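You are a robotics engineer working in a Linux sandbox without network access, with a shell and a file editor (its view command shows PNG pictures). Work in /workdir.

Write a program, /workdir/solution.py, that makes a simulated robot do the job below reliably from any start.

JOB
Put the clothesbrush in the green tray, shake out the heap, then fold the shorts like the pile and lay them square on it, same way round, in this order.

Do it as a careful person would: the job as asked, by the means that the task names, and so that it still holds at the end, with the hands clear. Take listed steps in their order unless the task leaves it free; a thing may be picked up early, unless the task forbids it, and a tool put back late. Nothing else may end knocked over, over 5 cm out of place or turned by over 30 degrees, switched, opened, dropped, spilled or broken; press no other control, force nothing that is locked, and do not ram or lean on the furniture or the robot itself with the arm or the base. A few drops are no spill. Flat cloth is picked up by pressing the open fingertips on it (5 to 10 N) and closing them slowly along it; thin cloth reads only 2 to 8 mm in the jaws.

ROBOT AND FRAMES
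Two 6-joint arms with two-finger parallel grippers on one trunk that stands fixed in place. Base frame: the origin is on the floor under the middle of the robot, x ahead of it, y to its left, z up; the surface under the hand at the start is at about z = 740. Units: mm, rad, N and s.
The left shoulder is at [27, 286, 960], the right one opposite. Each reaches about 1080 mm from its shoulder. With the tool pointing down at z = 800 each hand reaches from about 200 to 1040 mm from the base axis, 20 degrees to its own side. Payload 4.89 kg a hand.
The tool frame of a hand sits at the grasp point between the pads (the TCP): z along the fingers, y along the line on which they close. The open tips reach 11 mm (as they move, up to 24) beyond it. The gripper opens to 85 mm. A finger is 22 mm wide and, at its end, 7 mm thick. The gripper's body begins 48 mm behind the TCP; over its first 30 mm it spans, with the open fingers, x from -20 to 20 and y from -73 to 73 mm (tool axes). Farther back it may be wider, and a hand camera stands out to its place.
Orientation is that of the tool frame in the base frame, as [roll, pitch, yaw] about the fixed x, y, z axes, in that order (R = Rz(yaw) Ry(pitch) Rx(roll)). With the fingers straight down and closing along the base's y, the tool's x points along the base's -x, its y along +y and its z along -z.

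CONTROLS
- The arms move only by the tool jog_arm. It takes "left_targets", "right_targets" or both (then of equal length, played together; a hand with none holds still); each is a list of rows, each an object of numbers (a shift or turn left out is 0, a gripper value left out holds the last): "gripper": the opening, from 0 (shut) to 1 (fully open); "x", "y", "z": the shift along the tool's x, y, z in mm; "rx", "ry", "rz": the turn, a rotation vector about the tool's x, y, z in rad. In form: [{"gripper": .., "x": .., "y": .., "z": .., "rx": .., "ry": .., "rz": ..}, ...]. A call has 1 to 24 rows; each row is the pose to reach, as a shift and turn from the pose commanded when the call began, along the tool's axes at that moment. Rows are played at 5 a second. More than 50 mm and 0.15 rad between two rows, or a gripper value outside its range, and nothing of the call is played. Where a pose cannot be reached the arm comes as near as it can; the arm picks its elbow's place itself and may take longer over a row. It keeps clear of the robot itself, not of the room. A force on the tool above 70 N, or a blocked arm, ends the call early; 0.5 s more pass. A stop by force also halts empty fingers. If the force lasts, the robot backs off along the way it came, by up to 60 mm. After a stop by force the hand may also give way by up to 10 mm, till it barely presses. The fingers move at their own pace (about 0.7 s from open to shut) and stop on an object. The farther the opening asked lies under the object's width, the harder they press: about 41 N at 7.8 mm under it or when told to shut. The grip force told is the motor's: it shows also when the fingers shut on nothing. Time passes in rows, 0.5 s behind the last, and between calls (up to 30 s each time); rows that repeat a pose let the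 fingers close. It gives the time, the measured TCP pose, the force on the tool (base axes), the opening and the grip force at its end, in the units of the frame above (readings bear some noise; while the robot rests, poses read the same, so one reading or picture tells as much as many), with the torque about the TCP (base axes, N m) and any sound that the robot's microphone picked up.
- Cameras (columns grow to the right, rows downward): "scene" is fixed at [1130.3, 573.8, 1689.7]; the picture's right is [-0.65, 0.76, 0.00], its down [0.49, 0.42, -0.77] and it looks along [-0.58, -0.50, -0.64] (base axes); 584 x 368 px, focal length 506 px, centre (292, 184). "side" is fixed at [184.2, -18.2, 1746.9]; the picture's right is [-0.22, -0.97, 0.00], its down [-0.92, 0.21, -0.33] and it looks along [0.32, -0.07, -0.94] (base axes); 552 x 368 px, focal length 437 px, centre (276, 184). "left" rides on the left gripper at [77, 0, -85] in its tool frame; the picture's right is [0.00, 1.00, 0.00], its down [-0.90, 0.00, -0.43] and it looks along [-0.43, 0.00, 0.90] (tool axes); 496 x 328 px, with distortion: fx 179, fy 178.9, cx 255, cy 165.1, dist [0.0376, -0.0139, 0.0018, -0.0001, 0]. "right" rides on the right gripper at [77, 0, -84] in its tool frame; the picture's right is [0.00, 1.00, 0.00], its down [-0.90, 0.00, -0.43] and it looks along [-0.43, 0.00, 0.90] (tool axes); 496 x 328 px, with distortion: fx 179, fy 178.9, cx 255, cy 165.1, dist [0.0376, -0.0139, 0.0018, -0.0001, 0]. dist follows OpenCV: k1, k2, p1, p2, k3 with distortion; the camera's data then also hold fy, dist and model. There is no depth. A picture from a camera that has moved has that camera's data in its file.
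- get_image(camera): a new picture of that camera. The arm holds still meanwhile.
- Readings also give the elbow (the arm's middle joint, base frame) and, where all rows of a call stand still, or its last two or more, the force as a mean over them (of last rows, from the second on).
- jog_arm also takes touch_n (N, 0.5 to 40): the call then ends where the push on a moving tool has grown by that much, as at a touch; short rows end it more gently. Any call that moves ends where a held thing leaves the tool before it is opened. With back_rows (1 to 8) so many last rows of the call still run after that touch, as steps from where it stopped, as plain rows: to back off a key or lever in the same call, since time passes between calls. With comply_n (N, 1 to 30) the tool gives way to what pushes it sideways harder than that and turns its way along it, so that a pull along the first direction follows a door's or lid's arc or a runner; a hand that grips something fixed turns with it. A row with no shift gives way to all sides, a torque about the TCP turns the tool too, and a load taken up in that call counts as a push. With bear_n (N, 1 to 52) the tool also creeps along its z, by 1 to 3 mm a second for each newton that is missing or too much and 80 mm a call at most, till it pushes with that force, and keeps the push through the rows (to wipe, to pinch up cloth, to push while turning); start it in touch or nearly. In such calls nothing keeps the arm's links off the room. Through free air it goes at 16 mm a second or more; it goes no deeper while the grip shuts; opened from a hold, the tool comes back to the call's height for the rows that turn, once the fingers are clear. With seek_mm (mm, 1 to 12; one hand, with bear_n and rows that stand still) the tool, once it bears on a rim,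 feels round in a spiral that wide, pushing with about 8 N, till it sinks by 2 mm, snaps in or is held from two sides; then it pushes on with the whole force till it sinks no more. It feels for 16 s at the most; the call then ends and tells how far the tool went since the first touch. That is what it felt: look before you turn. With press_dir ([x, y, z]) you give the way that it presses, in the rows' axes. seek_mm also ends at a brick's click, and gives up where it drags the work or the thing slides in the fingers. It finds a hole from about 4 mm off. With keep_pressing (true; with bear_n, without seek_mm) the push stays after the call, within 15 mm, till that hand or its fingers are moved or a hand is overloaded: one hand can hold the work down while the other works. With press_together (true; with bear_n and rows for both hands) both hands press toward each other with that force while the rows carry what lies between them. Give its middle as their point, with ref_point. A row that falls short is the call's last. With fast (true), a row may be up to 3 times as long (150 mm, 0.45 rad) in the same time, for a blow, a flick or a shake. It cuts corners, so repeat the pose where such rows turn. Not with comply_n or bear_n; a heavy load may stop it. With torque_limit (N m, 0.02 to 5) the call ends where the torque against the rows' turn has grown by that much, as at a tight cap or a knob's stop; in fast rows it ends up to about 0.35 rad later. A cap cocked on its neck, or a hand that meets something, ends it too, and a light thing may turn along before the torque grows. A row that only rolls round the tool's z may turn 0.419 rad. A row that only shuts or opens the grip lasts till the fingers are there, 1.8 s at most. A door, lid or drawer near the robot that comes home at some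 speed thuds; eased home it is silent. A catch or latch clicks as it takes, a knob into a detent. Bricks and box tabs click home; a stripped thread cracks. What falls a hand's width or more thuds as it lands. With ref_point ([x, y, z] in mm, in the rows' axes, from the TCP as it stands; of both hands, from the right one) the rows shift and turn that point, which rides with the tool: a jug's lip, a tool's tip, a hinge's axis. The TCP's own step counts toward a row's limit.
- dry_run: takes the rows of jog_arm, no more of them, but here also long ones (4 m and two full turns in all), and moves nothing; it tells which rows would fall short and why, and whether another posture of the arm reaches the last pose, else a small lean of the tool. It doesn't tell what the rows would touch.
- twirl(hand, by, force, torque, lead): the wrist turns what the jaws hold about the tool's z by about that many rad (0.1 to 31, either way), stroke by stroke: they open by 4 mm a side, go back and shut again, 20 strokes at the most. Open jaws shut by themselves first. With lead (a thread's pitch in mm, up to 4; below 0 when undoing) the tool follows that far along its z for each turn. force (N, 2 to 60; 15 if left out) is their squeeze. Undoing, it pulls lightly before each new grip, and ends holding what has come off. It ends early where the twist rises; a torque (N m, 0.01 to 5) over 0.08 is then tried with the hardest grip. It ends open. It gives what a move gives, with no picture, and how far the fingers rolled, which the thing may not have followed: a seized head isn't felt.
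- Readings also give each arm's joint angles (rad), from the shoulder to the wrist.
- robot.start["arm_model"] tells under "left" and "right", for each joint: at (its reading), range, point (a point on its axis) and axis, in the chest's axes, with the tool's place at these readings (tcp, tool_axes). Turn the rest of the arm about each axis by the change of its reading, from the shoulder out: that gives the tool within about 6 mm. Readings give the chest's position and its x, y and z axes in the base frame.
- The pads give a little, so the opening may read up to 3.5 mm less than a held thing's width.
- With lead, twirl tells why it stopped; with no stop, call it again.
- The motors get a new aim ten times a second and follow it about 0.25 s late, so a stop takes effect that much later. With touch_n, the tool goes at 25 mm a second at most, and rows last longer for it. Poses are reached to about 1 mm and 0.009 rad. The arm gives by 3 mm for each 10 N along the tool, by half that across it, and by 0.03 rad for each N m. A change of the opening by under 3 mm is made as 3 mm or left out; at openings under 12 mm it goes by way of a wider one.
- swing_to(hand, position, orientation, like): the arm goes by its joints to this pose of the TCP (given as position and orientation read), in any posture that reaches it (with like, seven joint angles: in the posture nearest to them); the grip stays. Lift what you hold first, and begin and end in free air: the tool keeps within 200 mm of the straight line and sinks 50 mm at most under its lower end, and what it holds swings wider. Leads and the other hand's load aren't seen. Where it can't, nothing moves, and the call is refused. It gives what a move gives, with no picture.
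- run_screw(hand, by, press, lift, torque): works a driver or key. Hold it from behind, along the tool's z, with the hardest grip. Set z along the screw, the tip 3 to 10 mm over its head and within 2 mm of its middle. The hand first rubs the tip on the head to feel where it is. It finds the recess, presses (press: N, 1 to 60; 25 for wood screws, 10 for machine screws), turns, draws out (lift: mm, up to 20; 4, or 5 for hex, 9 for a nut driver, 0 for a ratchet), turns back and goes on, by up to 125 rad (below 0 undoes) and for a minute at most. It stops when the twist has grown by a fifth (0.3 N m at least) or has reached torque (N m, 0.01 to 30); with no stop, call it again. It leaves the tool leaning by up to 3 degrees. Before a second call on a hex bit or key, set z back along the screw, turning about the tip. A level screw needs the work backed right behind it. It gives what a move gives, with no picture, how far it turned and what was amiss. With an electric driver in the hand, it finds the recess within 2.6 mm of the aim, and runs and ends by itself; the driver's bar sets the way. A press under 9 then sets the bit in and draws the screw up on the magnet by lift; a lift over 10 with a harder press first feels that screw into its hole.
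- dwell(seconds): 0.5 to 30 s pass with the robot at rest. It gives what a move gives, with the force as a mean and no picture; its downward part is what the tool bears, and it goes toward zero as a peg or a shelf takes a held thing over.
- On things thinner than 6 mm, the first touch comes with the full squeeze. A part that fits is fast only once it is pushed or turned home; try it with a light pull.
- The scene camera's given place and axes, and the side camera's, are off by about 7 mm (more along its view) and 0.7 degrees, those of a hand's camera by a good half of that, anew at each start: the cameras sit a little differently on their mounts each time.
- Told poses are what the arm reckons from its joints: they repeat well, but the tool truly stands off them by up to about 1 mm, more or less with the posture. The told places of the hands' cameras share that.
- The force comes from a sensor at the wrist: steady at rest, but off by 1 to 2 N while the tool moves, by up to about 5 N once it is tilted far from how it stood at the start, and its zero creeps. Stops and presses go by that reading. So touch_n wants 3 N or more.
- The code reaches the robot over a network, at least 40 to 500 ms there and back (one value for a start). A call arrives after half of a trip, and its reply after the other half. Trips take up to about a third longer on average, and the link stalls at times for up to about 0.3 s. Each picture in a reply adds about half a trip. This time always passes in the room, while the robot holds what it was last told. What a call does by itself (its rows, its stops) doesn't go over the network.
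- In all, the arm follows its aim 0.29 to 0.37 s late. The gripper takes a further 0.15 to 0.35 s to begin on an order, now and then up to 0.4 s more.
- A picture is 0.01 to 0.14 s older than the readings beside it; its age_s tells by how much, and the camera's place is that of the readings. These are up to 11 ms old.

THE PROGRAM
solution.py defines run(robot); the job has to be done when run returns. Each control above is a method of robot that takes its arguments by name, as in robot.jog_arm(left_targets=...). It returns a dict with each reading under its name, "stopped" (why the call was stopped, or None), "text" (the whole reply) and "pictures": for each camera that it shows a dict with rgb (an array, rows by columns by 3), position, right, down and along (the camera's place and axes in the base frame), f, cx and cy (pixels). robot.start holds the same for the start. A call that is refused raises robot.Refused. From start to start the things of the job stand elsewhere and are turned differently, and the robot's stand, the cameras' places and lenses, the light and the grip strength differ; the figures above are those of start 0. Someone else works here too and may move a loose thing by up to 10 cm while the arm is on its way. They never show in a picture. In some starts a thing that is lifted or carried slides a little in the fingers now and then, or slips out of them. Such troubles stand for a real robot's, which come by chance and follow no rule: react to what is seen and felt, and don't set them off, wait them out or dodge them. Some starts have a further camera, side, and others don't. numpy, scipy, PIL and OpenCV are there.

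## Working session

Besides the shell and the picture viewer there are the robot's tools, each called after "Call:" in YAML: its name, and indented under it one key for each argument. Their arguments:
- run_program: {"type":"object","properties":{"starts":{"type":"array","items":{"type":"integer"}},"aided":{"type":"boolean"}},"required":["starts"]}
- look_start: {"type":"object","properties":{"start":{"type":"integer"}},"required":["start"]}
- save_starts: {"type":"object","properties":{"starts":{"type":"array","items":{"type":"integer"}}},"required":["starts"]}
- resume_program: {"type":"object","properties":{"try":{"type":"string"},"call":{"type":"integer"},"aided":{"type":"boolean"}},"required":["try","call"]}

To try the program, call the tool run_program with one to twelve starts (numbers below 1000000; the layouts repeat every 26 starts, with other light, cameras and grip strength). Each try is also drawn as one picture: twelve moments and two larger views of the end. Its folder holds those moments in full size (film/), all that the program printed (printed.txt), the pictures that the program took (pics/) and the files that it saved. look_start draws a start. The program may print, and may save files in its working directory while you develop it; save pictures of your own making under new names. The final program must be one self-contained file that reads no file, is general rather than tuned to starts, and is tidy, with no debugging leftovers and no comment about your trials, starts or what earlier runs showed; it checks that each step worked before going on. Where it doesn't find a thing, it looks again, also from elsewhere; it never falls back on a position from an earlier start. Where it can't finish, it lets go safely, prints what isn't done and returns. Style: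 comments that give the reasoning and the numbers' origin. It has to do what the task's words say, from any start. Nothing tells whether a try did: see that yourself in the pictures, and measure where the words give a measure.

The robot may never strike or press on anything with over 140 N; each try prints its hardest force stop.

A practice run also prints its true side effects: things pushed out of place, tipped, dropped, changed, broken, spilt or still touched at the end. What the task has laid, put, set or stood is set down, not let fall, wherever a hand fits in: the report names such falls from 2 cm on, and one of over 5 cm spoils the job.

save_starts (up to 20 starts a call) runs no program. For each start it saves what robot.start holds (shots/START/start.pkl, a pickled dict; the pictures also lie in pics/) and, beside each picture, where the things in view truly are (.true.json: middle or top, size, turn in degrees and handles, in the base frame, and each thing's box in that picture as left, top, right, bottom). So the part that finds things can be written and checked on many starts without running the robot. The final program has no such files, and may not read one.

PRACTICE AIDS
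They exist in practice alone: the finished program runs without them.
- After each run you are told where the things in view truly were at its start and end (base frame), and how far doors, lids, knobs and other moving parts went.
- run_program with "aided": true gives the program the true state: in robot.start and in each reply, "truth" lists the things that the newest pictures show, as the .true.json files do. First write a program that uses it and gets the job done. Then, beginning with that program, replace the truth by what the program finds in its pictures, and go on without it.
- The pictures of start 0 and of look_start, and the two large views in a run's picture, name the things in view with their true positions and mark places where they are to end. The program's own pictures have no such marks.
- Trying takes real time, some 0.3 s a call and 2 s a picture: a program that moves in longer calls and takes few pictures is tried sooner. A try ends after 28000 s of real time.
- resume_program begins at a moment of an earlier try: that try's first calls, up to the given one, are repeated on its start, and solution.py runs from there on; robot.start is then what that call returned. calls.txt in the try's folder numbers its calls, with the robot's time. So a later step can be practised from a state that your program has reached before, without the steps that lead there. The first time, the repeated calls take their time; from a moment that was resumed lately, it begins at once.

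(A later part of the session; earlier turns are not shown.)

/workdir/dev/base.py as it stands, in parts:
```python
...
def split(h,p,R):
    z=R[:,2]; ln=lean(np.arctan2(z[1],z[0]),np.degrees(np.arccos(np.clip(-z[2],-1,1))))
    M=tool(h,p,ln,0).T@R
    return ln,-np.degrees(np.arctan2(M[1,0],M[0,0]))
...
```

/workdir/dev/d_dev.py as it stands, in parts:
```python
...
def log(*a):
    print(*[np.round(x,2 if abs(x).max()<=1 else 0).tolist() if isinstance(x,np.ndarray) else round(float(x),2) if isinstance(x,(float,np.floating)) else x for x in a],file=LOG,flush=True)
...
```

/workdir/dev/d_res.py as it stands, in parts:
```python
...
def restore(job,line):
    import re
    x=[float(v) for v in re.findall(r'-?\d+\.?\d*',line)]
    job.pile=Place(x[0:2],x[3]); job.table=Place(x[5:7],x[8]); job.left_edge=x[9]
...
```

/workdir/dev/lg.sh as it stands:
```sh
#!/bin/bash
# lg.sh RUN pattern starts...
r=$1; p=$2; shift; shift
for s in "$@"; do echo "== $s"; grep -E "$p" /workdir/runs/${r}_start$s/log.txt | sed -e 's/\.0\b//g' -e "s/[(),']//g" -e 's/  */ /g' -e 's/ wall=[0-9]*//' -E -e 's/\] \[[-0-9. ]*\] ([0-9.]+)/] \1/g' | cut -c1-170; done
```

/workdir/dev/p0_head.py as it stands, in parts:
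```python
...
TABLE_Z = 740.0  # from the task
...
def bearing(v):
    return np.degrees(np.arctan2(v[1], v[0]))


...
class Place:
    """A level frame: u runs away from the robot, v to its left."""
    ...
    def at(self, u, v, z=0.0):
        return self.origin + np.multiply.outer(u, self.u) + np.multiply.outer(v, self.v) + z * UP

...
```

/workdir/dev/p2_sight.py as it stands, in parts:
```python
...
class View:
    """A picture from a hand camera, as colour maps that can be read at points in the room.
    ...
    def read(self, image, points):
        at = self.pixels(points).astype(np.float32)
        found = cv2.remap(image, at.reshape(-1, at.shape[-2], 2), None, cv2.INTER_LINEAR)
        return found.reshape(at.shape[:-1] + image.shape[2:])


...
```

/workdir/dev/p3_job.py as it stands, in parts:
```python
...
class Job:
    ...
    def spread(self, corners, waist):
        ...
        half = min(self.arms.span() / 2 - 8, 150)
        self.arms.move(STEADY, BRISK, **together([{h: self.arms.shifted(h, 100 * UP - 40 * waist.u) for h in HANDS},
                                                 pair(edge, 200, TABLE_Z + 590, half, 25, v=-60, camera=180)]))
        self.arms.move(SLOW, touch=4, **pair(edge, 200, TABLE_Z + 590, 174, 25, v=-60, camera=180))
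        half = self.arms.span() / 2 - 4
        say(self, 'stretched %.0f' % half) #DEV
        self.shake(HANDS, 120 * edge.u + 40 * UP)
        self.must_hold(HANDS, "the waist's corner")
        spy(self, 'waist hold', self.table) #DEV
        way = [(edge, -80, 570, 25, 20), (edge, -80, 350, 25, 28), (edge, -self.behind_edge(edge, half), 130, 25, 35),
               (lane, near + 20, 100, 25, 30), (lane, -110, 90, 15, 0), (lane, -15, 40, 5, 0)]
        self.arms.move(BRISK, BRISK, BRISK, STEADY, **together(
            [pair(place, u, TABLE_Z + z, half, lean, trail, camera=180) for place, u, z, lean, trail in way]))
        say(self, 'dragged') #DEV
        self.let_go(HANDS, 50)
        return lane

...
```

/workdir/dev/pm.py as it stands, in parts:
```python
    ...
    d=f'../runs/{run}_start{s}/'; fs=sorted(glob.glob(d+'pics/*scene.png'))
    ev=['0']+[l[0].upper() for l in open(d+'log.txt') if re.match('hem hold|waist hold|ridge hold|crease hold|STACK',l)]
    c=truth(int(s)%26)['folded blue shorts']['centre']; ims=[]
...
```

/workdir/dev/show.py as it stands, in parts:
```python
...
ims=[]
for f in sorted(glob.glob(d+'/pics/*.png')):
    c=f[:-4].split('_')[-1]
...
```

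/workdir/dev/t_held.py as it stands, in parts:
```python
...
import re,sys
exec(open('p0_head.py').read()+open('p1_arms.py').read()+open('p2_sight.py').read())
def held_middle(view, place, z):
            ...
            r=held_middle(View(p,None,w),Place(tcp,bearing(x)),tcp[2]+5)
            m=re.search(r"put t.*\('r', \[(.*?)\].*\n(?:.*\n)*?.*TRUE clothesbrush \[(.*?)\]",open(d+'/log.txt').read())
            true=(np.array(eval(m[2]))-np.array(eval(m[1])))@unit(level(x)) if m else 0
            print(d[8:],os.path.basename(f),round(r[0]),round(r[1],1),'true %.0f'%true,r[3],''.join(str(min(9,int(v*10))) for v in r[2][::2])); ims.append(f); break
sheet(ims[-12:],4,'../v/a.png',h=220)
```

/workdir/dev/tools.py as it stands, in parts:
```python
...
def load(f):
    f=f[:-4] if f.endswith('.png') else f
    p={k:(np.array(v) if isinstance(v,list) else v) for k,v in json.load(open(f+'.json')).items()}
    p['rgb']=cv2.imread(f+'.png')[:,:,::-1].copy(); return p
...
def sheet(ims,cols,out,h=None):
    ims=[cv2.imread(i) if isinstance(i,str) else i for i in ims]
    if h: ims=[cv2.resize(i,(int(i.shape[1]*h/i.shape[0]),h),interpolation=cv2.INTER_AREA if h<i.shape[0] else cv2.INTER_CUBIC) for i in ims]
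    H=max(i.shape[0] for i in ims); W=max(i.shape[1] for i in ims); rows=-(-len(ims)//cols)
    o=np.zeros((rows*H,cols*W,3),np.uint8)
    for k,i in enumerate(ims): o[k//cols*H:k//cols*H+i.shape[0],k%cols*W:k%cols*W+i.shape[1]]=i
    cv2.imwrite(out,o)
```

Call:
run_program:
  starts: [36,43,0,1,2,3,5,18]
  aided: true

```text
start 36: the program ran to its end; ended at 31 s after 18 calls; force stops 0; side effects: none; picture: runs/042_start36/film.png
truly, at the start (base frame, mm): clothesbrush middle [855.0, -213.0, 757.0], turned 94.0 degrees; brush tray top [589.0, -462.0, 744.0], turned 78.0 degrees; blue work shorts middle [709.0, 161.0, 773.0], its own corners (two of the hem, then the upper outer ends) [[700.0, 109.0, 741.0], [817.0, 113.0, 741.0], [831.0, 222.0, 743.0], [682.0, 249.0, 743.0]], the middle of its top edge [787.0, 177.0, 741.0], 18% lying open; green tray middle [589.0, -462.0, 751.0], turned 78.0 degrees; folded blue shorts middle [641.0, -190.0, 773.0], turned 94.0 degrees; folded blue shorts middle [648.0, -191.0, 757.0], turned 91.0 degrees; plywood board middle [637.0, -196.0, 744.0], turned 93.0 degrees
truly, at the end (base frame, mm): clothesbrush middle [599.0, -440.0, 761.0], turned -10.0 degrees; brush tray top [590.0, -462.0, 744.0], turned 78.0 degrees; blue work shorts middle [709.0, 161.0, 773.0], its own corners (two of the hem, then the upper outer ends) [[700.0, 109.0, 741.0], [817.0, 113.0, 741.0], [831.0, 222.0, 743.0], [682.0, 249.0, 743.0]], the middle of its top edge [787.0, 177.0, 741.0], 18% lying open; green tray middle [590.0, -462.0, 751.0], turned 78.0 degrees; folded blue shorts middle [641.0, -190.0, 773.0], turned 94.0 degrees; folded blue shorts middle [648.0, -191.0, 757.0], turned 91.0 degrees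; plywood board middle [637.0, -196.0, 744.0], turned 93.0 degrees

start 43: the program ran to its end; ended at 50 s after 35 calls; force stops 0; side effects: none; picture: runs/042_start43/film.png
truly, at the start (base frame, mm): clothesbrush middle [861.0, 15.0, 757.0], turned 68.0 degrees; brush tray top [629.0, -305.0, 744.0], turned 90.0 degrees; blue work shorts middle [712.0, 297.0, 773.0], its own corners (two of the hem, then the upper outer ends) [[664.0, 276.0, 742.0], [777.0, 267.0, 741.0], [766.0, 262.0, 769.0], [721.0, 234.0, 742.0]], the middle of its top edge [805.0, 309.0, 788.0], 21% lying open; folded blue shorts middle [626.0, -61.0, 773.0], turned 92.0 degrees; folded blue shorts middle [634.0, -59.0, 757.0], turned 90.0 degrees; plywood board middle [622.0, -66.0, 744.0], turned 91.0 degrees; green tray middle [629.0, -305.0, 751.0], turned 90.0 degrees
truly, at the end (base frame, mm): clothesbrush middle [624.0, -310.0, 761.0], turned 0.0 degrees; brush tray top [629.0, -305.0, 744.0], turned 90.0 degrees; blue work shorts middle [712.0, 297.0, 773.0], its own corners (two of the hem, then the upper outer ends) [[664.0, 276.0, 742.0], [777.0, 267.0, 741.0], [766.0, 262.0, 769.0], [721.0, 234.0, 742.0]], the middle of its top edge [805.0, 309.0, 788.0], 21% lying open; green tray middle [629.0, -305.0, 751.0], turned 90.0 degrees; folded blue shorts middle [626.0, -61.0, 773.0], turned 92.0 degrees; folded blue shorts middle [634.0, -59.0, 757.0], turned 90.0 degrees; plywood board middle [622.0, -66.0, 744.0], turned 91.0 degrees

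start 0: the program ran to its end; ended at 61 s after 35 calls; force stops 0; side effects: none; picture: runs/042_start0/film.png
truly, at the start (base frame, mm): clothesbrush middle [715.0, -83.0, 757.0], turned 73.0 degrees; brush tray top [411.0, -414.0, 744.0], turned 93.0 degrees; blue work shorts middle [562.0, 197.0, 773.0], its own corners (two of the hem, then the upper outer ends) [[514.0, 176.0, 742.0], [627.0, 167.0, 741.0], [616.0, 162.0, 769.0], [571.0, 134.0, 742.0]], the middle of its top edge [655.0, 209.0, 788.0], 21% lying open; folded blue shorts middle [481.0, -135.0, 773.0], turned 90.0 degrees; folded blue shorts middle [490.0, -133.0, 757.0], turned 88.0 degrees; plywood board middle [478.0, -140.0, 744.0], turned 89.0 degrees; green tray middle [411.0, -414.0, 751.0], turned 93.0 degrees
truly, at the end (base frame, mm): clothesbrush middle [407.0, -414.0, 761.0], turned 3.0 degrees; brush tray top [411.0, -412.0, 744.0], turned 93.0 degrees; blue work shorts middle [562.0, 197.0, 773.0], its own corners (two of the hem, then the upper outer ends) [[514.0, 176.0, 742.0], [627.0, 167.0, 741.0], [616.0, 162.0, 769.0], [571.0, 134.0, 742.0]], the middle of its top edge [655.0, 209.0, 788.0], 21% lying open; green tray middle [411.0, -412.0, 751.0], turned 93.0 degrees; folded blue shorts middle [481.0, -135.0, 773.0], turned 90.0 degrees; folded blue shorts middle [490.0, -133.0, 757.0], turned 88.0 degrees; plywood board middle [478.0, -140.0, 744.0], turned 89.0 degrees

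start 1: the program ran to its end; ended at 55 s after 35 calls; force stops 0; side effects: none; picture: runs/042_start1/film.png
truly, at the start (base frame, mm): clothesbrush middle [710.0, 10.0, 757.0], turned 92.0 degrees; brush tray top [436.0, -320.0, 744.0], turned 92.0 degrees; blue work shorts middle [574.0, 322.0, 773.0], its own corners (two of the hem, then the upper outer ends) [[622.0, 344.0, 742.0], [509.0, 352.0, 741.0], [520.0, 358.0, 769.0], [566.0, 385.0, 742.0]], the middle of its top edge [481.0, 311.0, 788.0], 21% lying open; folded blue shorts middle [496.0, -60.0, 773.0], turned 90.0 degrees; folded blue shorts middle [504.0, -60.0, 757.0], turned 87.0 degrees; plywood board middle [492.0, -66.0, 744.0], turned 88.0 degrees; green tray middle [436.0, -320.0, 751.0], turned 92.0 degrees
truly, at the end (base frame, mm): clothesbrush middle [433.0, -322.0, 761.0], turned 1.0 degrees; brush tray top [436.0, -320.0, 744.0], turned 92.0 degrees; blue work shorts middle [574.0, 322.0, 773.0], its own corners (two of the hem, then the upper outer ends) [[622.0, 344.0, 742.0], [509.0, 352.0, 741.0], [520.0, 358.0, 769.0], [566.0, 385.0, 742.0]], the middle of its top edge [481.0, 311.0, 788.0], 21% lying open; green tray middle [436.0, -320.0, 751.0], turned 92.0 degrees; folded blue shorts middle [496.0, -60.0, 773.0], turned 90.0 degrees; folded blue shorts middle [504.0, -60.0, 757.0], turned 87.0 degrees; plywood board middle [492.0, -66.0, 744.0], turned 88.0 degrees

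start 2: the program ran to its end; ended at 63 s after 39 calls; force stops 0; side effects: none; picture: runs/042_start2/film.png
truly, at the start (base frame, mm): clothesbrush middle [863.0, -130.0, 757.0], turned 89.0 degrees; brush tray top [617.0, -463.0, 744.0], turned 87.0 degrees; blue work shorts middle [712.0, 147.0, 773.0], its own corners (two of the hem, then the upper outer ends) [[664.0, 126.0, 742.0], [777.0, 117.0, 741.0], [766.0, 112.0, 769.0], [721.0, 84.0, 742.0]], the middle of its top edge [805.0, 159.0, 788.0], 21% lying open; folded blue shorts middle [641.0, -182.0, 773.0], turned 88.0 degrees; folded blue shorts middle [649.0, -184.0, 757.0], turned 85.0 degrees; green tray middle [617.0, -463.0, 751.0], turned 87.0 degrees; plywood board middle [637.0, -187.0, 744.0], turned 86.0 degrees
truly, at the end (base frame, mm): clothesbrush middle [619.0, -462.0, 761.0], turned -9.0 degrees; brush tray top [617.0, -463.0, 744.0], turned 87.0 degrees; blue work shorts middle [712.0, 147.0, 773.0], its own corners (two of the hem, then the upper outer ends) [[664.0, 126.0, 742.0], [777.0, 117.0, 741.0], [766.0, 112.0, 769.0], [721.0, 84.0, 742.0]], the middle of its top edge [805.0, 159.0, 788.0], 21% lying open; green tray middle [617.0, -463.0, 751.0], turned 87.0 degrees; folded blue shorts middle [641.0, -182.0, 773.0], turned 88.0 degrees; folded blue shorts middle [649.0, -184.0, 757.0], turned 85.0 degrees; plywood board middle [637.0, -187.0, 744.0], turned 86.0 degrees

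start 3: the program ran to its end; ended at 51 s after 37 calls; force stops 0; side effects: none; picture: runs/042_start3/film.png
truly, at the start (base frame, mm): clothesbrush middle [713.0, -106.0, 757.0], turned 91.0 degrees; brush tray top [412.0, -363.0, 744.0], turned 81.0 degrees; blue work shorts middle [562.0, 247.0, 773.0], its own corners (two of the hem, then the upper outer ends) [[514.0, 226.0, 742.0], [627.0, 217.0, 741.0], [616.0, 212.0, 769.0], [571.0, 184.0, 742.0]], the middle of its top edge [655.0, 259.0, 788.0], 21% lying open; folded blue shorts middle [490.0, -93.0, 773.0], turned 88.0 degrees; folded blue shorts middle [499.0, -94.0, 757.0], turned 86.0 degrees; plywood board middle [486.0, -98.0, 744.0], turned 87.0 degrees; green tray middle [412.0, -363.0, 751.0], turned 81.0 degrees
truly, at the end (base frame, mm): clothesbrush middle [411.0, -365.0, 761.0], turned -9.0 degrees; brush tray top [412.0, -363.0, 744.0], turned 81.0 degrees; blue work shorts middle [562.0, 247.0, 773.0], its own corners (two of the hem, then the upper outer ends) [[514.0, 226.0, 742.0], [627.0, 217.0, 741.0], [616.0, 212.0, 769.0], [571.0, 184.0, 742.0]], the middle of its top edge [655.0, 259.0, 788.0], 21% lying open; green tray middle [412.0, -363.0, 751.0], turned 81.0 degrees; folded blue shorts middle [490.0, -93.0, 773.0], turned 88.0 degrees; folded blue shorts middle [499.0, -94.0, 757.0], turned 86.0 degrees; plywood board middle [486.0, -98.0, 744.0], turned 87.0 degrees

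start 5: the program ran to its end; ended at 31 s after 18 calls; force stops 0; side effects: none; picture: runs/042_start5/film.png
truly, at the start (base frame, mm): clothesbrush middle [812.0, -51.0, 757.0], turned 104.0 degrees; brush tray top [593.0, -349.0, 744.0], turned 85.0 degrees; blue work shorts middle [659.0, 211.0, 773.0], its own corners (two of the hem, then the upper outer ends) [[650.0, 158.0, 741.0], [767.0, 163.0, 741.0], [781.0, 272.0, 743.0], [632.0, 299.0, 743.0]], the middle of its top edge [737.0, 227.0, 741.0], 18% lying open; green tray middle [593.0, -349.0, 751.0], turned 85.0 degrees; folded blue shorts middle [589.0, -93.0, 773.0], turned 94.0 degrees; folded blue shorts middle [596.0, -93.0, 757.0], turned 91.0 degrees; plywood board middle [585.0, -99.0, 744.0], turned 93.0 degrees
truly, at the end (base frame, mm): clothesbrush middle [593.0, -363.0, 761.0], turned -5.0 degrees; brush tray top [593.0, -348.0, 744.0], turned 85.0 degrees; blue work shorts middle [659.0, 211.0, 773.0], its own corners (two of the hem, then the upper outer ends) [[650.0, 158.0, 741.0], [767.0, 163.0, 741.0], [781.0, 272.0, 743.0], [632.0, 299.0, 743.0]], the middle of its top edge [737.0, 227.0, 741.0], 18% lying open; green tray middle [593.0, -348.0, 751.0], turned 85.0 degrees; folded blue shorts middle [589.0, -93.0, 773.0], turned 94.0 degrees; folded blue shorts middle [596.0, -93.0, 757.0], turned 91.0 degrees; plywood board middle [585.0, -99.0, 744.0], turned 93.0 degrees

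start 18: the program ran to its end; ended at 69 s after 37 calls; force stops 0; side effects: none; picture: runs/042_start18/film.png
truly, at the start (base frame, mm): clothesbrush middle [836.0, 109.0, 757.0], turned 124.0 degrees; brush tray top [898.0, -299.0, 744.0], turned 113.0 degrees; blue work shorts middle [531.0, 209.0, 773.0], its own corners (two of the hem, then the upper outer ends) [[550.0, 259.0, 742.0], [464.0, 185.0, 741.0], [468.0, 196.0, 769.0], [481.0, 248.0, 742.0]], the middle of its top edge [474.0, 136.0, 788.0], 21% lying open; folded blue shorts middle [695.0, -79.0, 773.0], turned 132.0 degrees; folded blue shorts middle [703.0, -75.0, 757.0], turned 130.0 degrees; plywood board middle [695.0, -86.0, 744.0], turned 131.0 degrees
truly, at the end (base frame, mm): clothesbrush middle [896.0, -299.0, 761.0], turned -156.0 degrees; brush tray top [899.0, -299.0, 744.0], turned 113.0 degrees; blue work shorts middle [531.0, 209.0, 773.0], its own corners (two of the hem, then the upper outer ends) [[550.0, 259.0, 742.0], [464.0, 185.0, 741.0], [468.0, 196.0, 769.0], [481.0, 248.0, 742.0]], the middle of its top edge [474.0, 136.0, 788.0], 21% lying open; green tray middle [899.0, -299.0, 751.0], turned 113.0 degrees; folded blue shorts middle [695.0, -79.0, 773.0], turned 132.0 degrees; folded blue shorts middle [703.0, -75.0, 757.0], turned 130.0 degrees; plywood board middle [695.0, -86.0, 744.0], turned 131.0 degrees
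```

```bash
cd /workdir/dev; bash lg.sh 042 "offs|miss|TROUBLE|END|^brush t|^put|TRUE clothes" 36 43 0 1 2 3 5 18 | uniq | sed -e 's/l \[[-0-9 ]*\] 85.3//' -e 's/TRUE clothesbrush/T/' | tr '\n' ';' | sed 's/==/\n==/g'
```

```text
== 36;offs 0 26 0; T [855 -213 757] 94;brush t=18  r [854 -218 769] 40.1; miss [-3 -0 0];put t=26  r [596 -438 784] 40.1; T [599 -440 761] -10;END None t=30  r [623 -464 978] 85.3;
== 43;offs 120 0 0; T [861 15 757] 68;brush t=15 l [380 469 1179] 85.2 r [863 14 769] 40.1; miss [2 0 0];put t=22 l [380 469 1179] 85.2 r [748 -310 807] 40.1; T [750 -312 770] 1;TROUBLE the brush does not lie in the tray t=26 l [380 470 1180] 85.2 r [660 -308 977] 84.7; T [750 -312 770] 1;brush t=42 l [380 469 1178] 85.2 r [761 -313 769] 39.6; miss [-0.76 0.21 0];put t=46 l [380 469 1178] 85.2 r [629 -310 772] 39.6; T [624 -310 761] 0;END None t=50 l [380 470 1180] 85.2 r [661 -310 977] 85.2;
== 0;offs 0 -76 0; T [715 -83 757] 73;brush t=19 l [380 470 1180] 85.1 r [713 -84 770] 39.7; miss [1 -1 0];put t=28 l [380 470 1180] 85.1 r [409 -489 784] 39.7; T [410 -489 757] 2;TROUBLE the brush does not lie in the tray t=33 l [379 470 1180] 85.1 r [438 -413 978] 85.1; T [410 -489 757] 2;brush t=50 l [380 470 1180] 85.1 r [410 -485 787] 40; miss [4 1 0];put t=55 l [380 470 1180] 85.1 r [407 -414 791] 40; T [407 -414 761] 3;END None t=60 l [380 470 1180] 85.1 r [439 -414 977] 84.8;
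== 1;offs 0 0 80; T [710 10 757] 92;brush t=15 l [379 470 1180] 85.1 r [711 6 769] 40.1; miss [0.6 0.42 0];put t=26 l [379 470 1180] 85.1 r [431 -322 791] 40.1; T [431 -318 779] 82;TROUBLE the brush does not lie in the tray t=30 l [380 470 1180] 85.1 r [462 -322 977] 85.1; T [431 -318 779] 82;brush t=44 l [380 469 1180] 85.1 r [434 -320 786] 39.5; miss [1 1 0];put t=51 l [380 469 1180] 85.1 r [431 -322 768] 39.5; T [433 -322 761] 1;END None t=55 l [380 470 1180] 85.1 r [462 -321 977] 85.1;
== 2;offs 20 30 40; T [863 -130 757] 89;brush t=18  r [862 -126 769] 40; miss [2 -0 0];put t=28  r [638 -433 791] 40; T [642 -449 771] 32;TROUBLE the brush does not lie in the tray t=32  r [650 -461 977] 85.3; T [642 -450 771] 32;brush t=51  r [658 -440 786] 42.1; miss [18 -1 0]; miss [0.15 -0.24 0];put t=58  r [635 -462 785] 41.6; T [619 -462 761] -9;END None t=63  r [650 -462 978] 85.3;
== 3;offs -50 10 15; T [713 -106 757] 91;brush t=15  r [712 -110 770] 39.5; miss [2 1 0];put t=24  r [359 -348 797] 40; T [369 -355 772] 7;TROUBLE the brush does not lie in the tray t=27  r [439 -365 977] 85.3; T [370 -361 772] 7; T [373 -372 771] 6; T [373 -374 771] 6;brush t=42  r [372 -375 786] 40; miss [-0.48 -0.08 0];put t=47  r [405 -364 786] 40; T [411 -365 761] -9;END None t=51  r [436 -365 977] 85.3;
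== 5;offs 0 42 0; T [812 -51 757] 104;brush t=16 l [381 470 1180] 85.2 r [811 -50 768] 40; miss [-2 1 0];put t=25 l [381 470 1180] 85.2 r [599 -308 795] 39.6; T [593 -363 761] -5;END None t=30 l [380 470 1180] 85.2 r [625 -350 978] 85.2;
== 18;offs 45 0 0; T [836 109 757] 124;brush t=20 l [380 470 1180] 85 r [830 120 770] 41.3; miss [-8 -3 0]; miss [0.91 0.04 0];put t=32 l [380 470 1180] 85 r [933 -284 787] 39.8; T [938 -274 772] -155;TROUBLE the brush does not lie in the tray t=37 l [380 470 1180] 85 r [914 -285 978] 85; T [934 -269 772] -156; T [931 -265 771] -157;brush t=57 l [380 470 1179] 85 r [930 -261 786] 40.2; miss [7 3 0];put t=63 l [380 470 1179] 85 r [898 -297 785] 39.8; T [896 -299 761] -156;END None t=68 l [380 470 1180] 85 r [913 -282 979] 85;
```

```bash
cd /workdir/dev; S=sn C=6 H=200 python3 pick.py 041 167 HWRCS; bash lg.sh 041 "^waist \[|^half|TRUE \[|off board|^pinched|TROUBLE" 167 | cut -c1-200
```

```text
== 167
 TRUE [[866 230 742] [864 240 748] [371 246 751] [372 242 745] [328 436 741]] open 0.5 top 753
pinched left t=51 l [809 268 768] 7.2 r [379 -469 1180] 85.2
 TRUE [[626 -48 1201] [605 537 1223] [582 447 816] [582 51 806] [574 249 799]] open 0.15 top 1257 X [[643 -32] [605 537] [595 528] [606 -47]]
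waist [487 415] [458 41] width 375.65 edge [4 7 8 7 6]
 TRUE [[54 -66 778] [69 539 741] [499 420 744] [469 24 745] [491 221 749]] open 0.72 top 804 X [[499 420] [68 538] [54 -66] [469 24]]
off board 104.51
pinched left t=163 l [812 286 767] 4 r [786 -58 773] 49.6
pinched right t=168 l [812 286 767] 4 r [789 -34 766] 5.2
 TRUE [[342 -43 912] [301 429 885] [222 356 1311] [223 11 1309] [230 174 1304]] open 0.26 top 1329 X [[342 -43] [301 429] [178 356] [181 -10]]
waist [486 419] [481 65] width 353.6 edge [0.79 0.52 0.24 -0.03 -0.3]
 TRUE [[26 -34 746] [18 540 743] [490 424 745] [487 51 741] [496 235 746]] open 0.92 top 788 X [[487 51] [490 424] [18 540] [26 -34]]
between 430 [54 247] 52 off board 84.13
pinched left t=199 l [399 142 766] 30.8 r [380 -470 1180] 85.2
between 430 [54 244] 4 off board 81.13
pinched left t=217 l [396 138 767] 4.4 r [380 -470 1180] 85.2
pinched right t=229 l [396 137 769] 4.4 r [794 142 766] 9.2
 TRUE [[137 493 866] [194 489 866] [186 30 971] [161 20 959] [161 9 1141]] open 0.12 top 1153 X [[178 10] [194 489] [137 493] [148 18]]
half [213 213 214 214 217 220 220 223 227 227 230] slope 5.2 crease -3.86 sides [[-7 268] [13 285] [24 293] [31 298]]
 TRUE [[206 294 764] [197 298 741] [-246 154 793] [-250 161 788] [-247 -22 797]] open 0.48 top 807 X [[-247 -24] [217 30] [206 294] [-250 161]]
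TROUBLE the halves do not lie on each other t=252 l [522 181 1106] 85.2 r [380 -468 1181] 85.2
 TRUE [[395 387 764] [391 378 741] [498 -75 793] [491 -78 788] [673 -90 797]] open 0.48 top 807
pinched left t=277 l [436 353 769] 6 r [381 -471 1180] 85.2
 TRUE [[595 528 1247] [605 -64 1228] [583 63 820] [577 421 804] [538 242 810]] open 0.13 top 1257 X [[605 -64] [612 528] [584 519] [594 -59]]
waist [416 466] [469 84] width 385.66 edge [13 11 13 14 10]
 TRUE [[10 502 741] [42 -30 751] [482 73 749] [409 441 741] [417 249 743]] open 0.7 top 808 X [[482 73] [408 451] [10 502] [49 -39]]
off board 117.68
pinched left t=397 l [746 337 767] 0 r [797 -18 771] 50
pinched right t=402 l [746 336 767] 0 r [794 5 766] 4.4
TROUBLE inner the left hand does not hold the waists corner
waist [416 439] [473 104] width 340.5 edge [8 9 18 20 21]
 TRUE [[16 511 741] [42 -30 751] [481 90 759] [410 420 741] [412 243 744]] open 0.7 top 808 X [[481 90] [431 426] [16 511] [49 -39]]
off board 122.11
pinched left t=418 l [747 309 768] 4.8 r [798 2 773] 50.4
pinched right t=421 l [746 309 768] 3.6 r [796 25 766] 4.8
 TRUE [[300 392 925] [314 -85 904] [220 4 1325] [223 348 1276] [225 157 1256]] open 0.21 top 1335 X [[324 -75] [300 392] [192 366] [223 -54]]
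waist [493 409] [475 60] width 349.8 edge [5 3 -1 1 4]
 TRUE [[75 557 751] [17 -11 749] [483 49 757] [476 407 741] [447 220 743]] open 0.84 top 787 X [[497 408] [75 557] [17 -11] [483 49]]
between 400 [85 273] 64 off board 108.62
pinched left t=452 l [429 168 766] 18.8 r [382 -471 1180] 85.2
between 400 [85 273] 0 off board 108.62
pinched left t=470 l [427 168 767] 4.8 r [382 -471 1180] 85.2
pinched right t=482 l [426 168 769] 4.8 r [797 135 768] 8
 TRUE [[192 470 866] [147 487 868] [151 14 964] [178 54 982] [171 52 1133]] open 0.1 top 1155 X [[181 12] [198 467] [147 487] [144 13]]
half [195 195 199 199 202 205 205 208 212 212 215] slope 5.9 crease -21.24 sides [[-7 269] [5 289] [16 298] [27 306]]
 TRUE [[192 302 742] [210 303 755] [-245 158 804] [-201 139 799] [-187 -9 794]] open 0.48 top 813 X [[-226 -26] [216 25] [210 303] [-245 158]]
pinched right t=519 l [436 165 776] 80.4 r [659 141 769] 8.4
pinched left t=526 l [437 165 770] 8.8 r [659 141 769] 8.4
 TRUE [[-67 139 917] [-33 156 919] [-76 20 874] [-60 -17 875] [-74 -142 929]] open 0.07 top 1133 X [[-55 -157] [-33 156] [-67 139] [-85 -162]]
 TRUE [[-68 151 789] [-64 164 773] [-117 20 809] [-117 -16 809] [-60 -144 804]] open 0.31 top 828 X [[126 -152] [132 138] [-64 164] [-98 -169]]
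TROUBLE the shorts do not lie square on the pile t=548 l [380 470 1178] 85.2 r [548 -105 1126] 85.2
pinched left t=569 l [453 -145 812] 8 r [380 -470 1181] 85.2
 TRUE [[600 -64 1239] [623 521 1216] [638 337 957] [452 259 961] [546 338 1093]] open 0.22 top 1257 X [[623 521] [605 525] [538 -5] [600 -64]]
waist [348 471] [317 161] width 311.71 edge [2 2 -23 -8 2]
 TRUE [[19 -34 763] [56 517 746] [238 464 759] [339 249 765] [187 339 742]] open 0.38 top 812 X [[354 471] [43 514] [19 -34] [265 62]]
off board 0
pinched left t=661 l [670 344 768] 3.2 r [643 62 773] 54
pinched right t=666 l [670 344 768] 3.2 r [646 86 766] 0
TROUBLE inner the right hand does not hold the waists corner
waist [351 450] [317 161] width 291.12 edge [-4 -1 -19 -1 5]
 TRUE [[25 -41 771] [58 515 742] [247 458 760] [336 232 764] [190 334 742]] open 0.38 top 808 X [[359 451] [48 514] [25 -41] [273 56]]
TROUBLE the waist does not lie open t=673 l [571 132 1216] 85.2 r [382 -471 1178] 85.2
```

View /workdir/v/a.png

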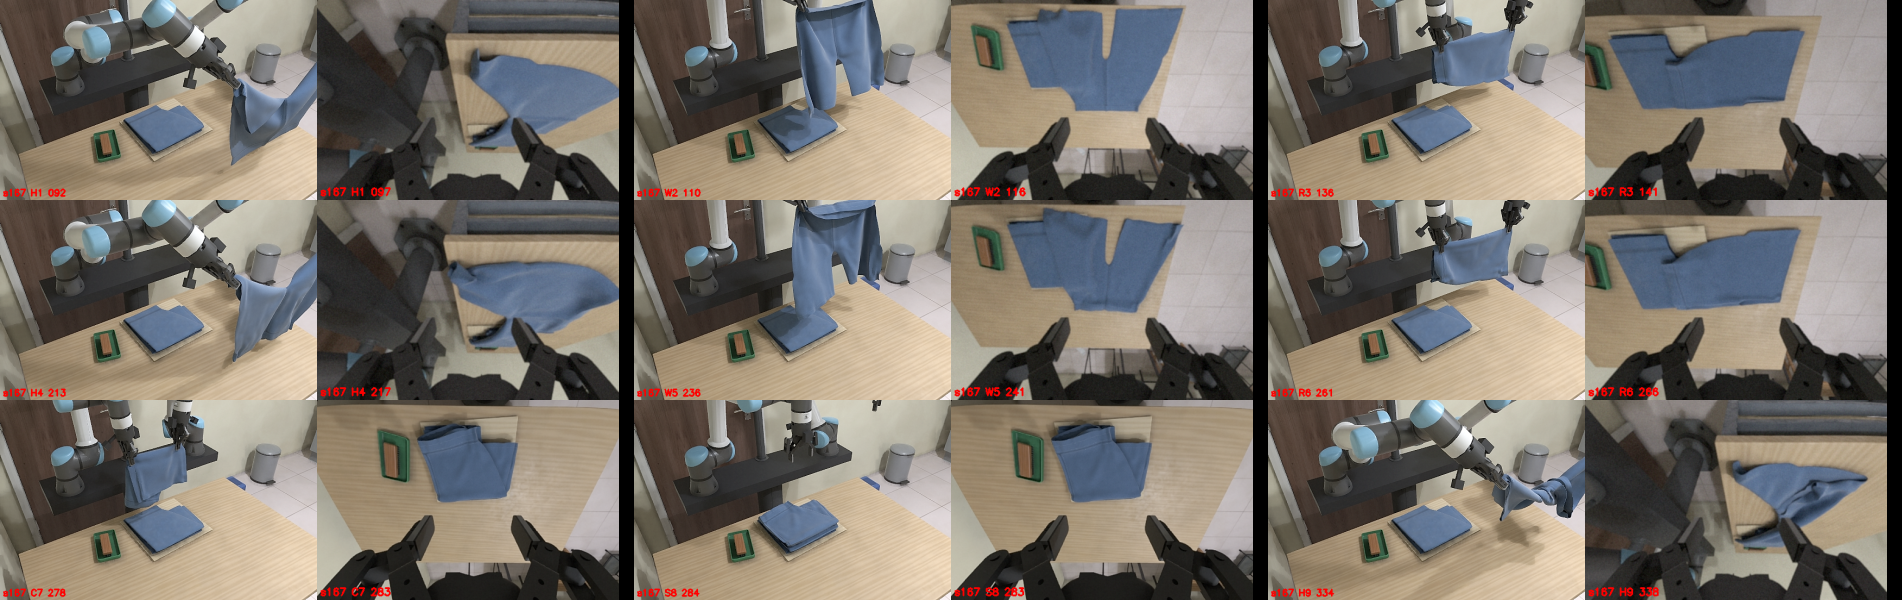

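```bash
cd /workdir/dev; cat > t_waist.py <<'P'
from tools import *
import re,sys
exec(open('p0_head.py').read()+open('p1_arms.py').read()+open('p2_sight.py').read())
ims=[]
for d in sorted(sum([glob.glob('../runs/%s_start*'%r) for r in sys.argv[1].split(',')],[])):
    L=open(d+'/log.txt').read().split('\n'); fs=[f for f in sorted(glob.glob(d+'/pics/*.png')) if '/000_' not in f]
    sc=[i for i,f in enumerate(fs) if 'scene' in f]; ev=[i for i,l in enumerate(L) if re.match('hem hold|waist hold|ridge hold|crease hold|STACK',l)]
    w=View(load(fs[0])).wood
    for k,(e,i) in enumerate(zip(ev,sc)):
        if not L[e].startswith('waist hold'): continue
        j=next((j for j in range(e+1,min(e+6,len(L))) if L[j].startswith('waist [')),None)
        if j is None or 'TRUE' not in L[j+1]: continue
        f=[f for f in fs[i+1:] if 'left' in f][0]; v=View(load(f),None,w)
        x=[float(a) for a in re.findall(r'-?\d+\.?\d*',[l for l in L[:e] if l.startswith('pile [')][-1])]; table=Place(x[5:7],x[8])
        n=[float(a) for a in re.findall(r'-?\d+\.?\d*',L[j])]; a,b=table.at(*n[0:2]),table.at(*n[2:4])
        pl=Place((a+b)/2,bearing(a-b)-90)
        C=np.array(eval(re.search(r'\[\[.*?\]\]',L[j+1])[0])); op=re.search(r'open (\S+)',L[j+1])[1]
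        neck=(C[4,0]-(C[2,0]+C[3,0])/2)
        U,V=np.mgrid[30:-200:-1.5,220:-220:-1.5]; g=v.read(v.maps['light'],pl.at(U,V,TABLE_Z+4))
        core=(U<-14)&(U>-130)&(abs(V)<130)
        s=ndimage.gaussian_gradient_magnitude(g,2)/1.5*1000
        im=cv2.cvtColor(np.uint8(np.clip(128+400*(g-np.median(g[core])),0,255)),cv2.COLOR_GRAY2BGR)
        nxt=next((l for l in L[j:] if re.match('TROUBLE|END',l)),'')
        cv2.putText(im,f'{d[8:11]}_{d.split("start")[1]} n{neck:.0f} o{op} r{np.percentile(s[core],98):.0f}',(3,145),0,.5,(0,0,255),2); cv2.putText(im,re.sub('TROUBLE (inner )?(the )?| t=.*','',nxt)[:30],(3,14),0,.5,(0,255,255),1); ims.append(im)
sheet(ims,6,'../v/a.png')
P
python3 t_waist.py 034,041
```

```text
(no output)
```

View /workdir/v/a.png

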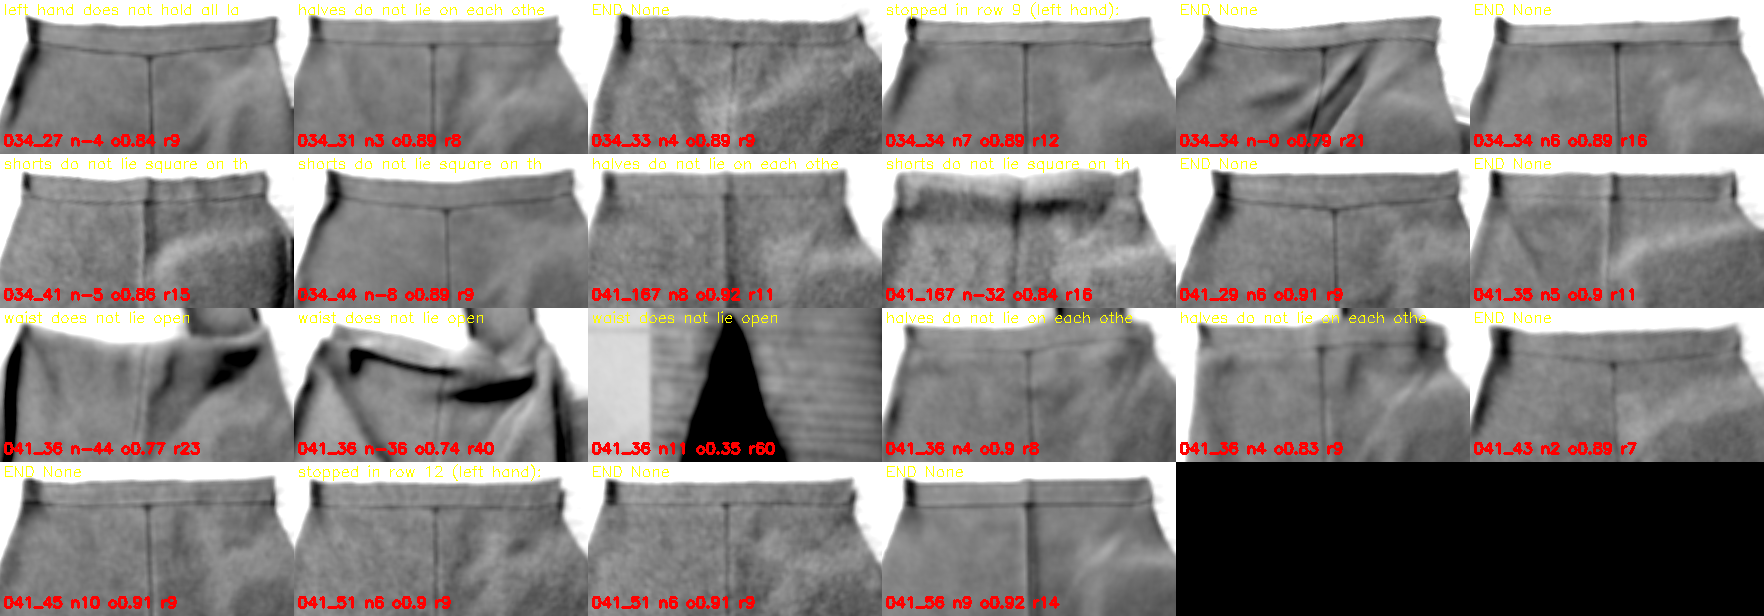

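```bash
cd /workdir/dev; python3 - <<'P'
s=open('t_waist.py').read()
s=s.replace("        nxt=next","        prof=ndimage.gaussian_filter1d(g[(U[:,0]<-4)&(U[:,0]>-110)][:,abs(V[0])<110].mean(1),3)[8:]; band=100*np.ptp(prof); print(d[8:],round(neck),op,round(band,1))\n        nxt=next").replace("r{np.percentile(s[core],98):.0f}","b{band:.0f}")
s=s.replace("sheet(ims,6,'../v/a.png')","sheet(ims[:42],6,'../v/a.png')")
open('t_waist.py','w').write(s)
P
python3 t_waist.py 028,029,034,041 | sort -k4 -n | tr '\n' ';'; python3 t_waist.py 028,029 >/dev/null
python3 - <<'P'
from tools import *
exec(open('p0_head.py').read()+open('p1_arms.py').read()+open('p2_sight.py').read())
ims=[]
for d,n in (('042_start36','008_right'),('042_start0','003_right'),('041_start29','147_right'),('041_start35','212_right')):
    im=cv2.imread(f'../runs/{d}/pics/{n}.png'); g=np.log(cv2.GaussianBlur(im.astype(np.float32),(0,0),.7).mean(2)+4)
    blue=(im[...,0]>1.4*im[...,2])
    ims.append(cv2.cvtColor(np.uint8(np.clip(128+400*(g-np.median(g[blue])),0,255)),cv2.COLOR_GRAY2BGR))
sheet(ims,2,'../v/b.png',h=420)
P
```

```text
028_start9 6 0.9 2.7;041_start167 8 0.92 3.1;041_start51 6 0.91 3.1;034_start27 -4 0.84 3.2;029_start2 1 0.9 3.3;029_start0 8 0.83 3.5;034_start31 3 0.89 3.6;028_start13 -4 0.74 3.8;041_start45 10 0.91 3.8;034_start41 -5 0.86 4.0;041_start51 6 0.9 4.0;028_start21 15 0.89 4.1;041_start36 4 0.83 4.1;041_start43 2 0.89 4.3;041_start35 5 0.9 4.7;034_start33 4 0.89 4.8;041_start56 9 0.92 4.8;029_start7 0 0.88 4.9;028_start6 16 0.86 5.2;034_start44 -8 0.89 5.5;029_start14 6 0.9 5.6;028_start13 12 0.86 5.7;041_start29 6 0.91 5.7;028_start13 -4 0.74 6.2;041_start36 4 0.9 6.3;028_start21 9 0.84 6.6;028_start21 6 0.81 6.7;029_start18 -2 0.87 6.9;029_start18 -8 0.86 7.1;029_start8 5 0.9 7.8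;034_start34 7 0.89 7.9;029_start18 -10 0.87 8.1;029_start18 -8 0.87 8.1;029_start18 -6 0.87 8.2;028_start6 7 0.76 8.8;028_start9 3 0.66 8.9;028_start13 2 0.82 9.1;029_start18 -9 0.87 9.6;029_start7 -21 0.76 11.9;041_start36 11 0.35 12.3;029_start8 3 0.83 12.6;029_start8 1 0.85 12.7;034_start34 0 0.79 12.8;034_start34 6 0.89 13.6;028_start13 15 0.33 13.7;028_start21 -8 0.86 13.7;028_start6 -19 0.83 17.5;028_start6 -11 0.82 19.3;028_start6 -42 0.75 20.9;028_start9 -8 0.85 23.2;041_start167 -32 0.84 23.4;028_start13 12 0.85 25.3;041_start36 -44 0.77 29.2;029_start7 -41 0.71 31.2;028_start6 -22 0.7 32.5;029_start1 -76 0.86 34.9;041_start36 -36 0.74 40.2;
```

View /workdir/v/b.png

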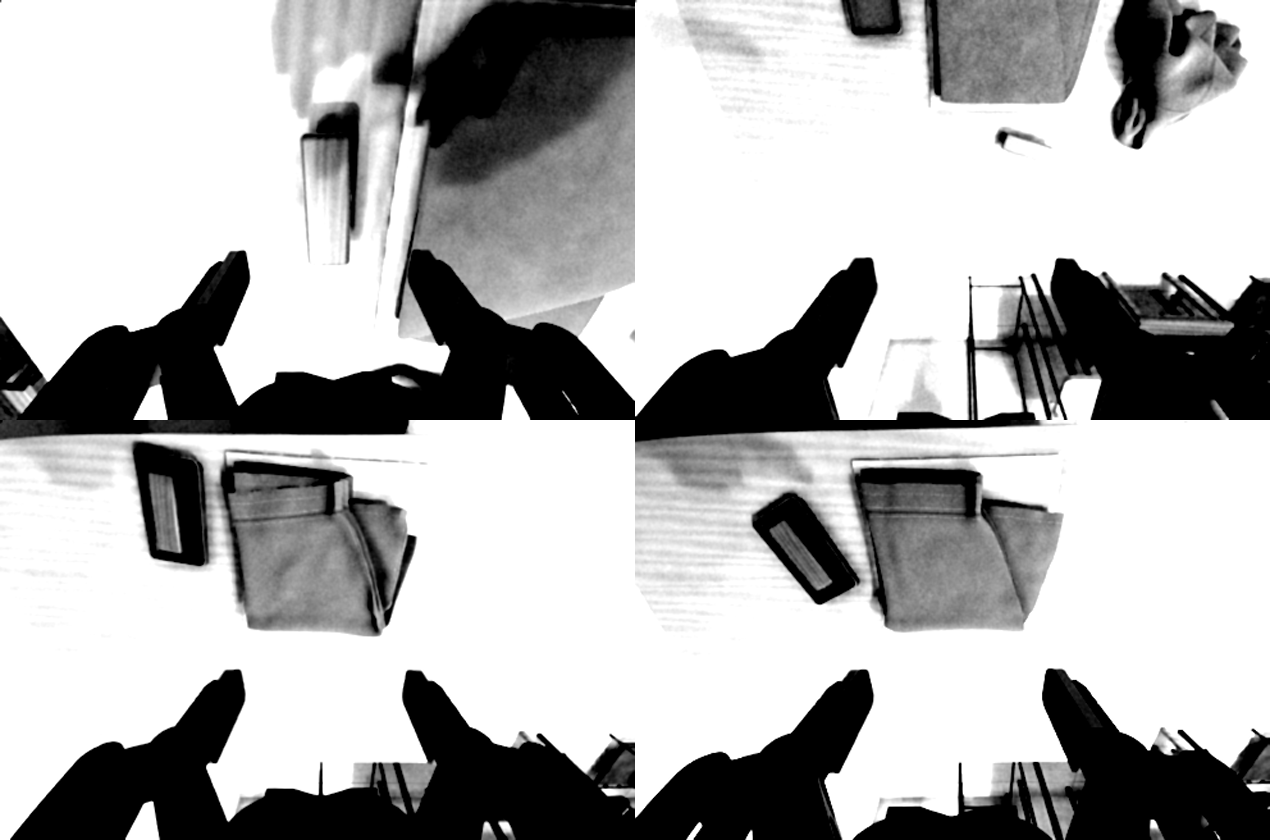

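```bash
cd /workdir/dev; for r in 041_start51 034_start34; do grep -B7 -A3 "passed its limit" ../runs/$r/log.txt | sed -e 's/\.0\b//g' -e "s/[(),']//g" | cut -c1-220; done; grep -l "passed its limit" ../runs/*/log.txt
```

```text
waist hold t=128 wall=539 l [494 334 1330] [-0.7 -1.2 -0.1] 4.3 r [494 -14 1330] [-0.2 -0.5 -0.4] 3.2
   TRUE [[86 -55 914] [124 441 868] [218 349 1317] [212 11 1317] [228 181 1283]] open 0.24 top 1326 X [[212 7] [154 433] [101 430] [61 -58]]
dragged t=134 wall=589 l [758 390 780] [-0.9 -0.8 0.4] 4.3 r [758 49 781] [-2.1 -0.2 0.2] 2.7
waist [480 425] [473 57] width 368.07 edge [-2 -3 -1 0 -1]
   TRUE [[6 -20 755] [16 540 714] [481 426 749] [472 61 756] [482 239 742]] open 0.9 top 791 X [[472 59] [481 426] [16 540] [6 -20]]
  gap [5 64]
between 430 [45 254] 64 off board 94.74
stopped: stopped in row 12 left hand: the force on the tool passed its limit at 70 N the readings are from after the
TROUBLE inner stopped in row 12 left hand: the force on the tool passed its limit at 70 N the readings are from after the stop; the commanded pose is now the measured one
waist [477 425] [473 59] width 365.63 edge [-4 -2 0 -0 -1]
   TRUE [[7 -18 753] [9 535 734] [480 426 749] [471 62 757] [481 240 741]] open 0.91 top 792 X [[471 60] [480 426] [9 535] [7 -18]]
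off board 113.48
  gap [6 58]
between 430 [47 260] 58 off board 90.71
pinched left t=190 wall=826 l [345 320 767] [0.9 -0.1 2.2] 26.8 r [380 -470 1180] [0.9 -0.7 1] 85.1
  gap [2 6]
between 430 [47 262] 6 off board 92.7
pinched left t=205 wall=883 l [344 320 768] [2 0.5 3.1] 3.5 r [380 -470 1180] [0.9 -0.7 0.4] 85.1
make room [0 0 0 0 0 0] 0 0
stopped: stopped in row 9 left hand: the force on the tool passed its limit at 70 N the readings are from after the 
TROUBLE inner stopped in row 9 left hand: the force on the tool passed its limit at 70 N the readings are from after the stop; the commanded pose is now the measured one
waist [489 396] [453 43] width 354.78 edge [-2 3 2 2 -1]
   TRUE [[-11 59 743] [28 506 727] [489 391 748] [447 41 759] [480 215 742]] open 0.86 top 803
off board 114.52
../runs/009_start11/log.txt
../runs/009_start4/log.txt
../runs/028_start21/log.txt
../runs/034_start34/log.txt
../runs/036_start27/log.txt
../runs/037_start27/log.txt
../runs/041_start51/log.txt
```

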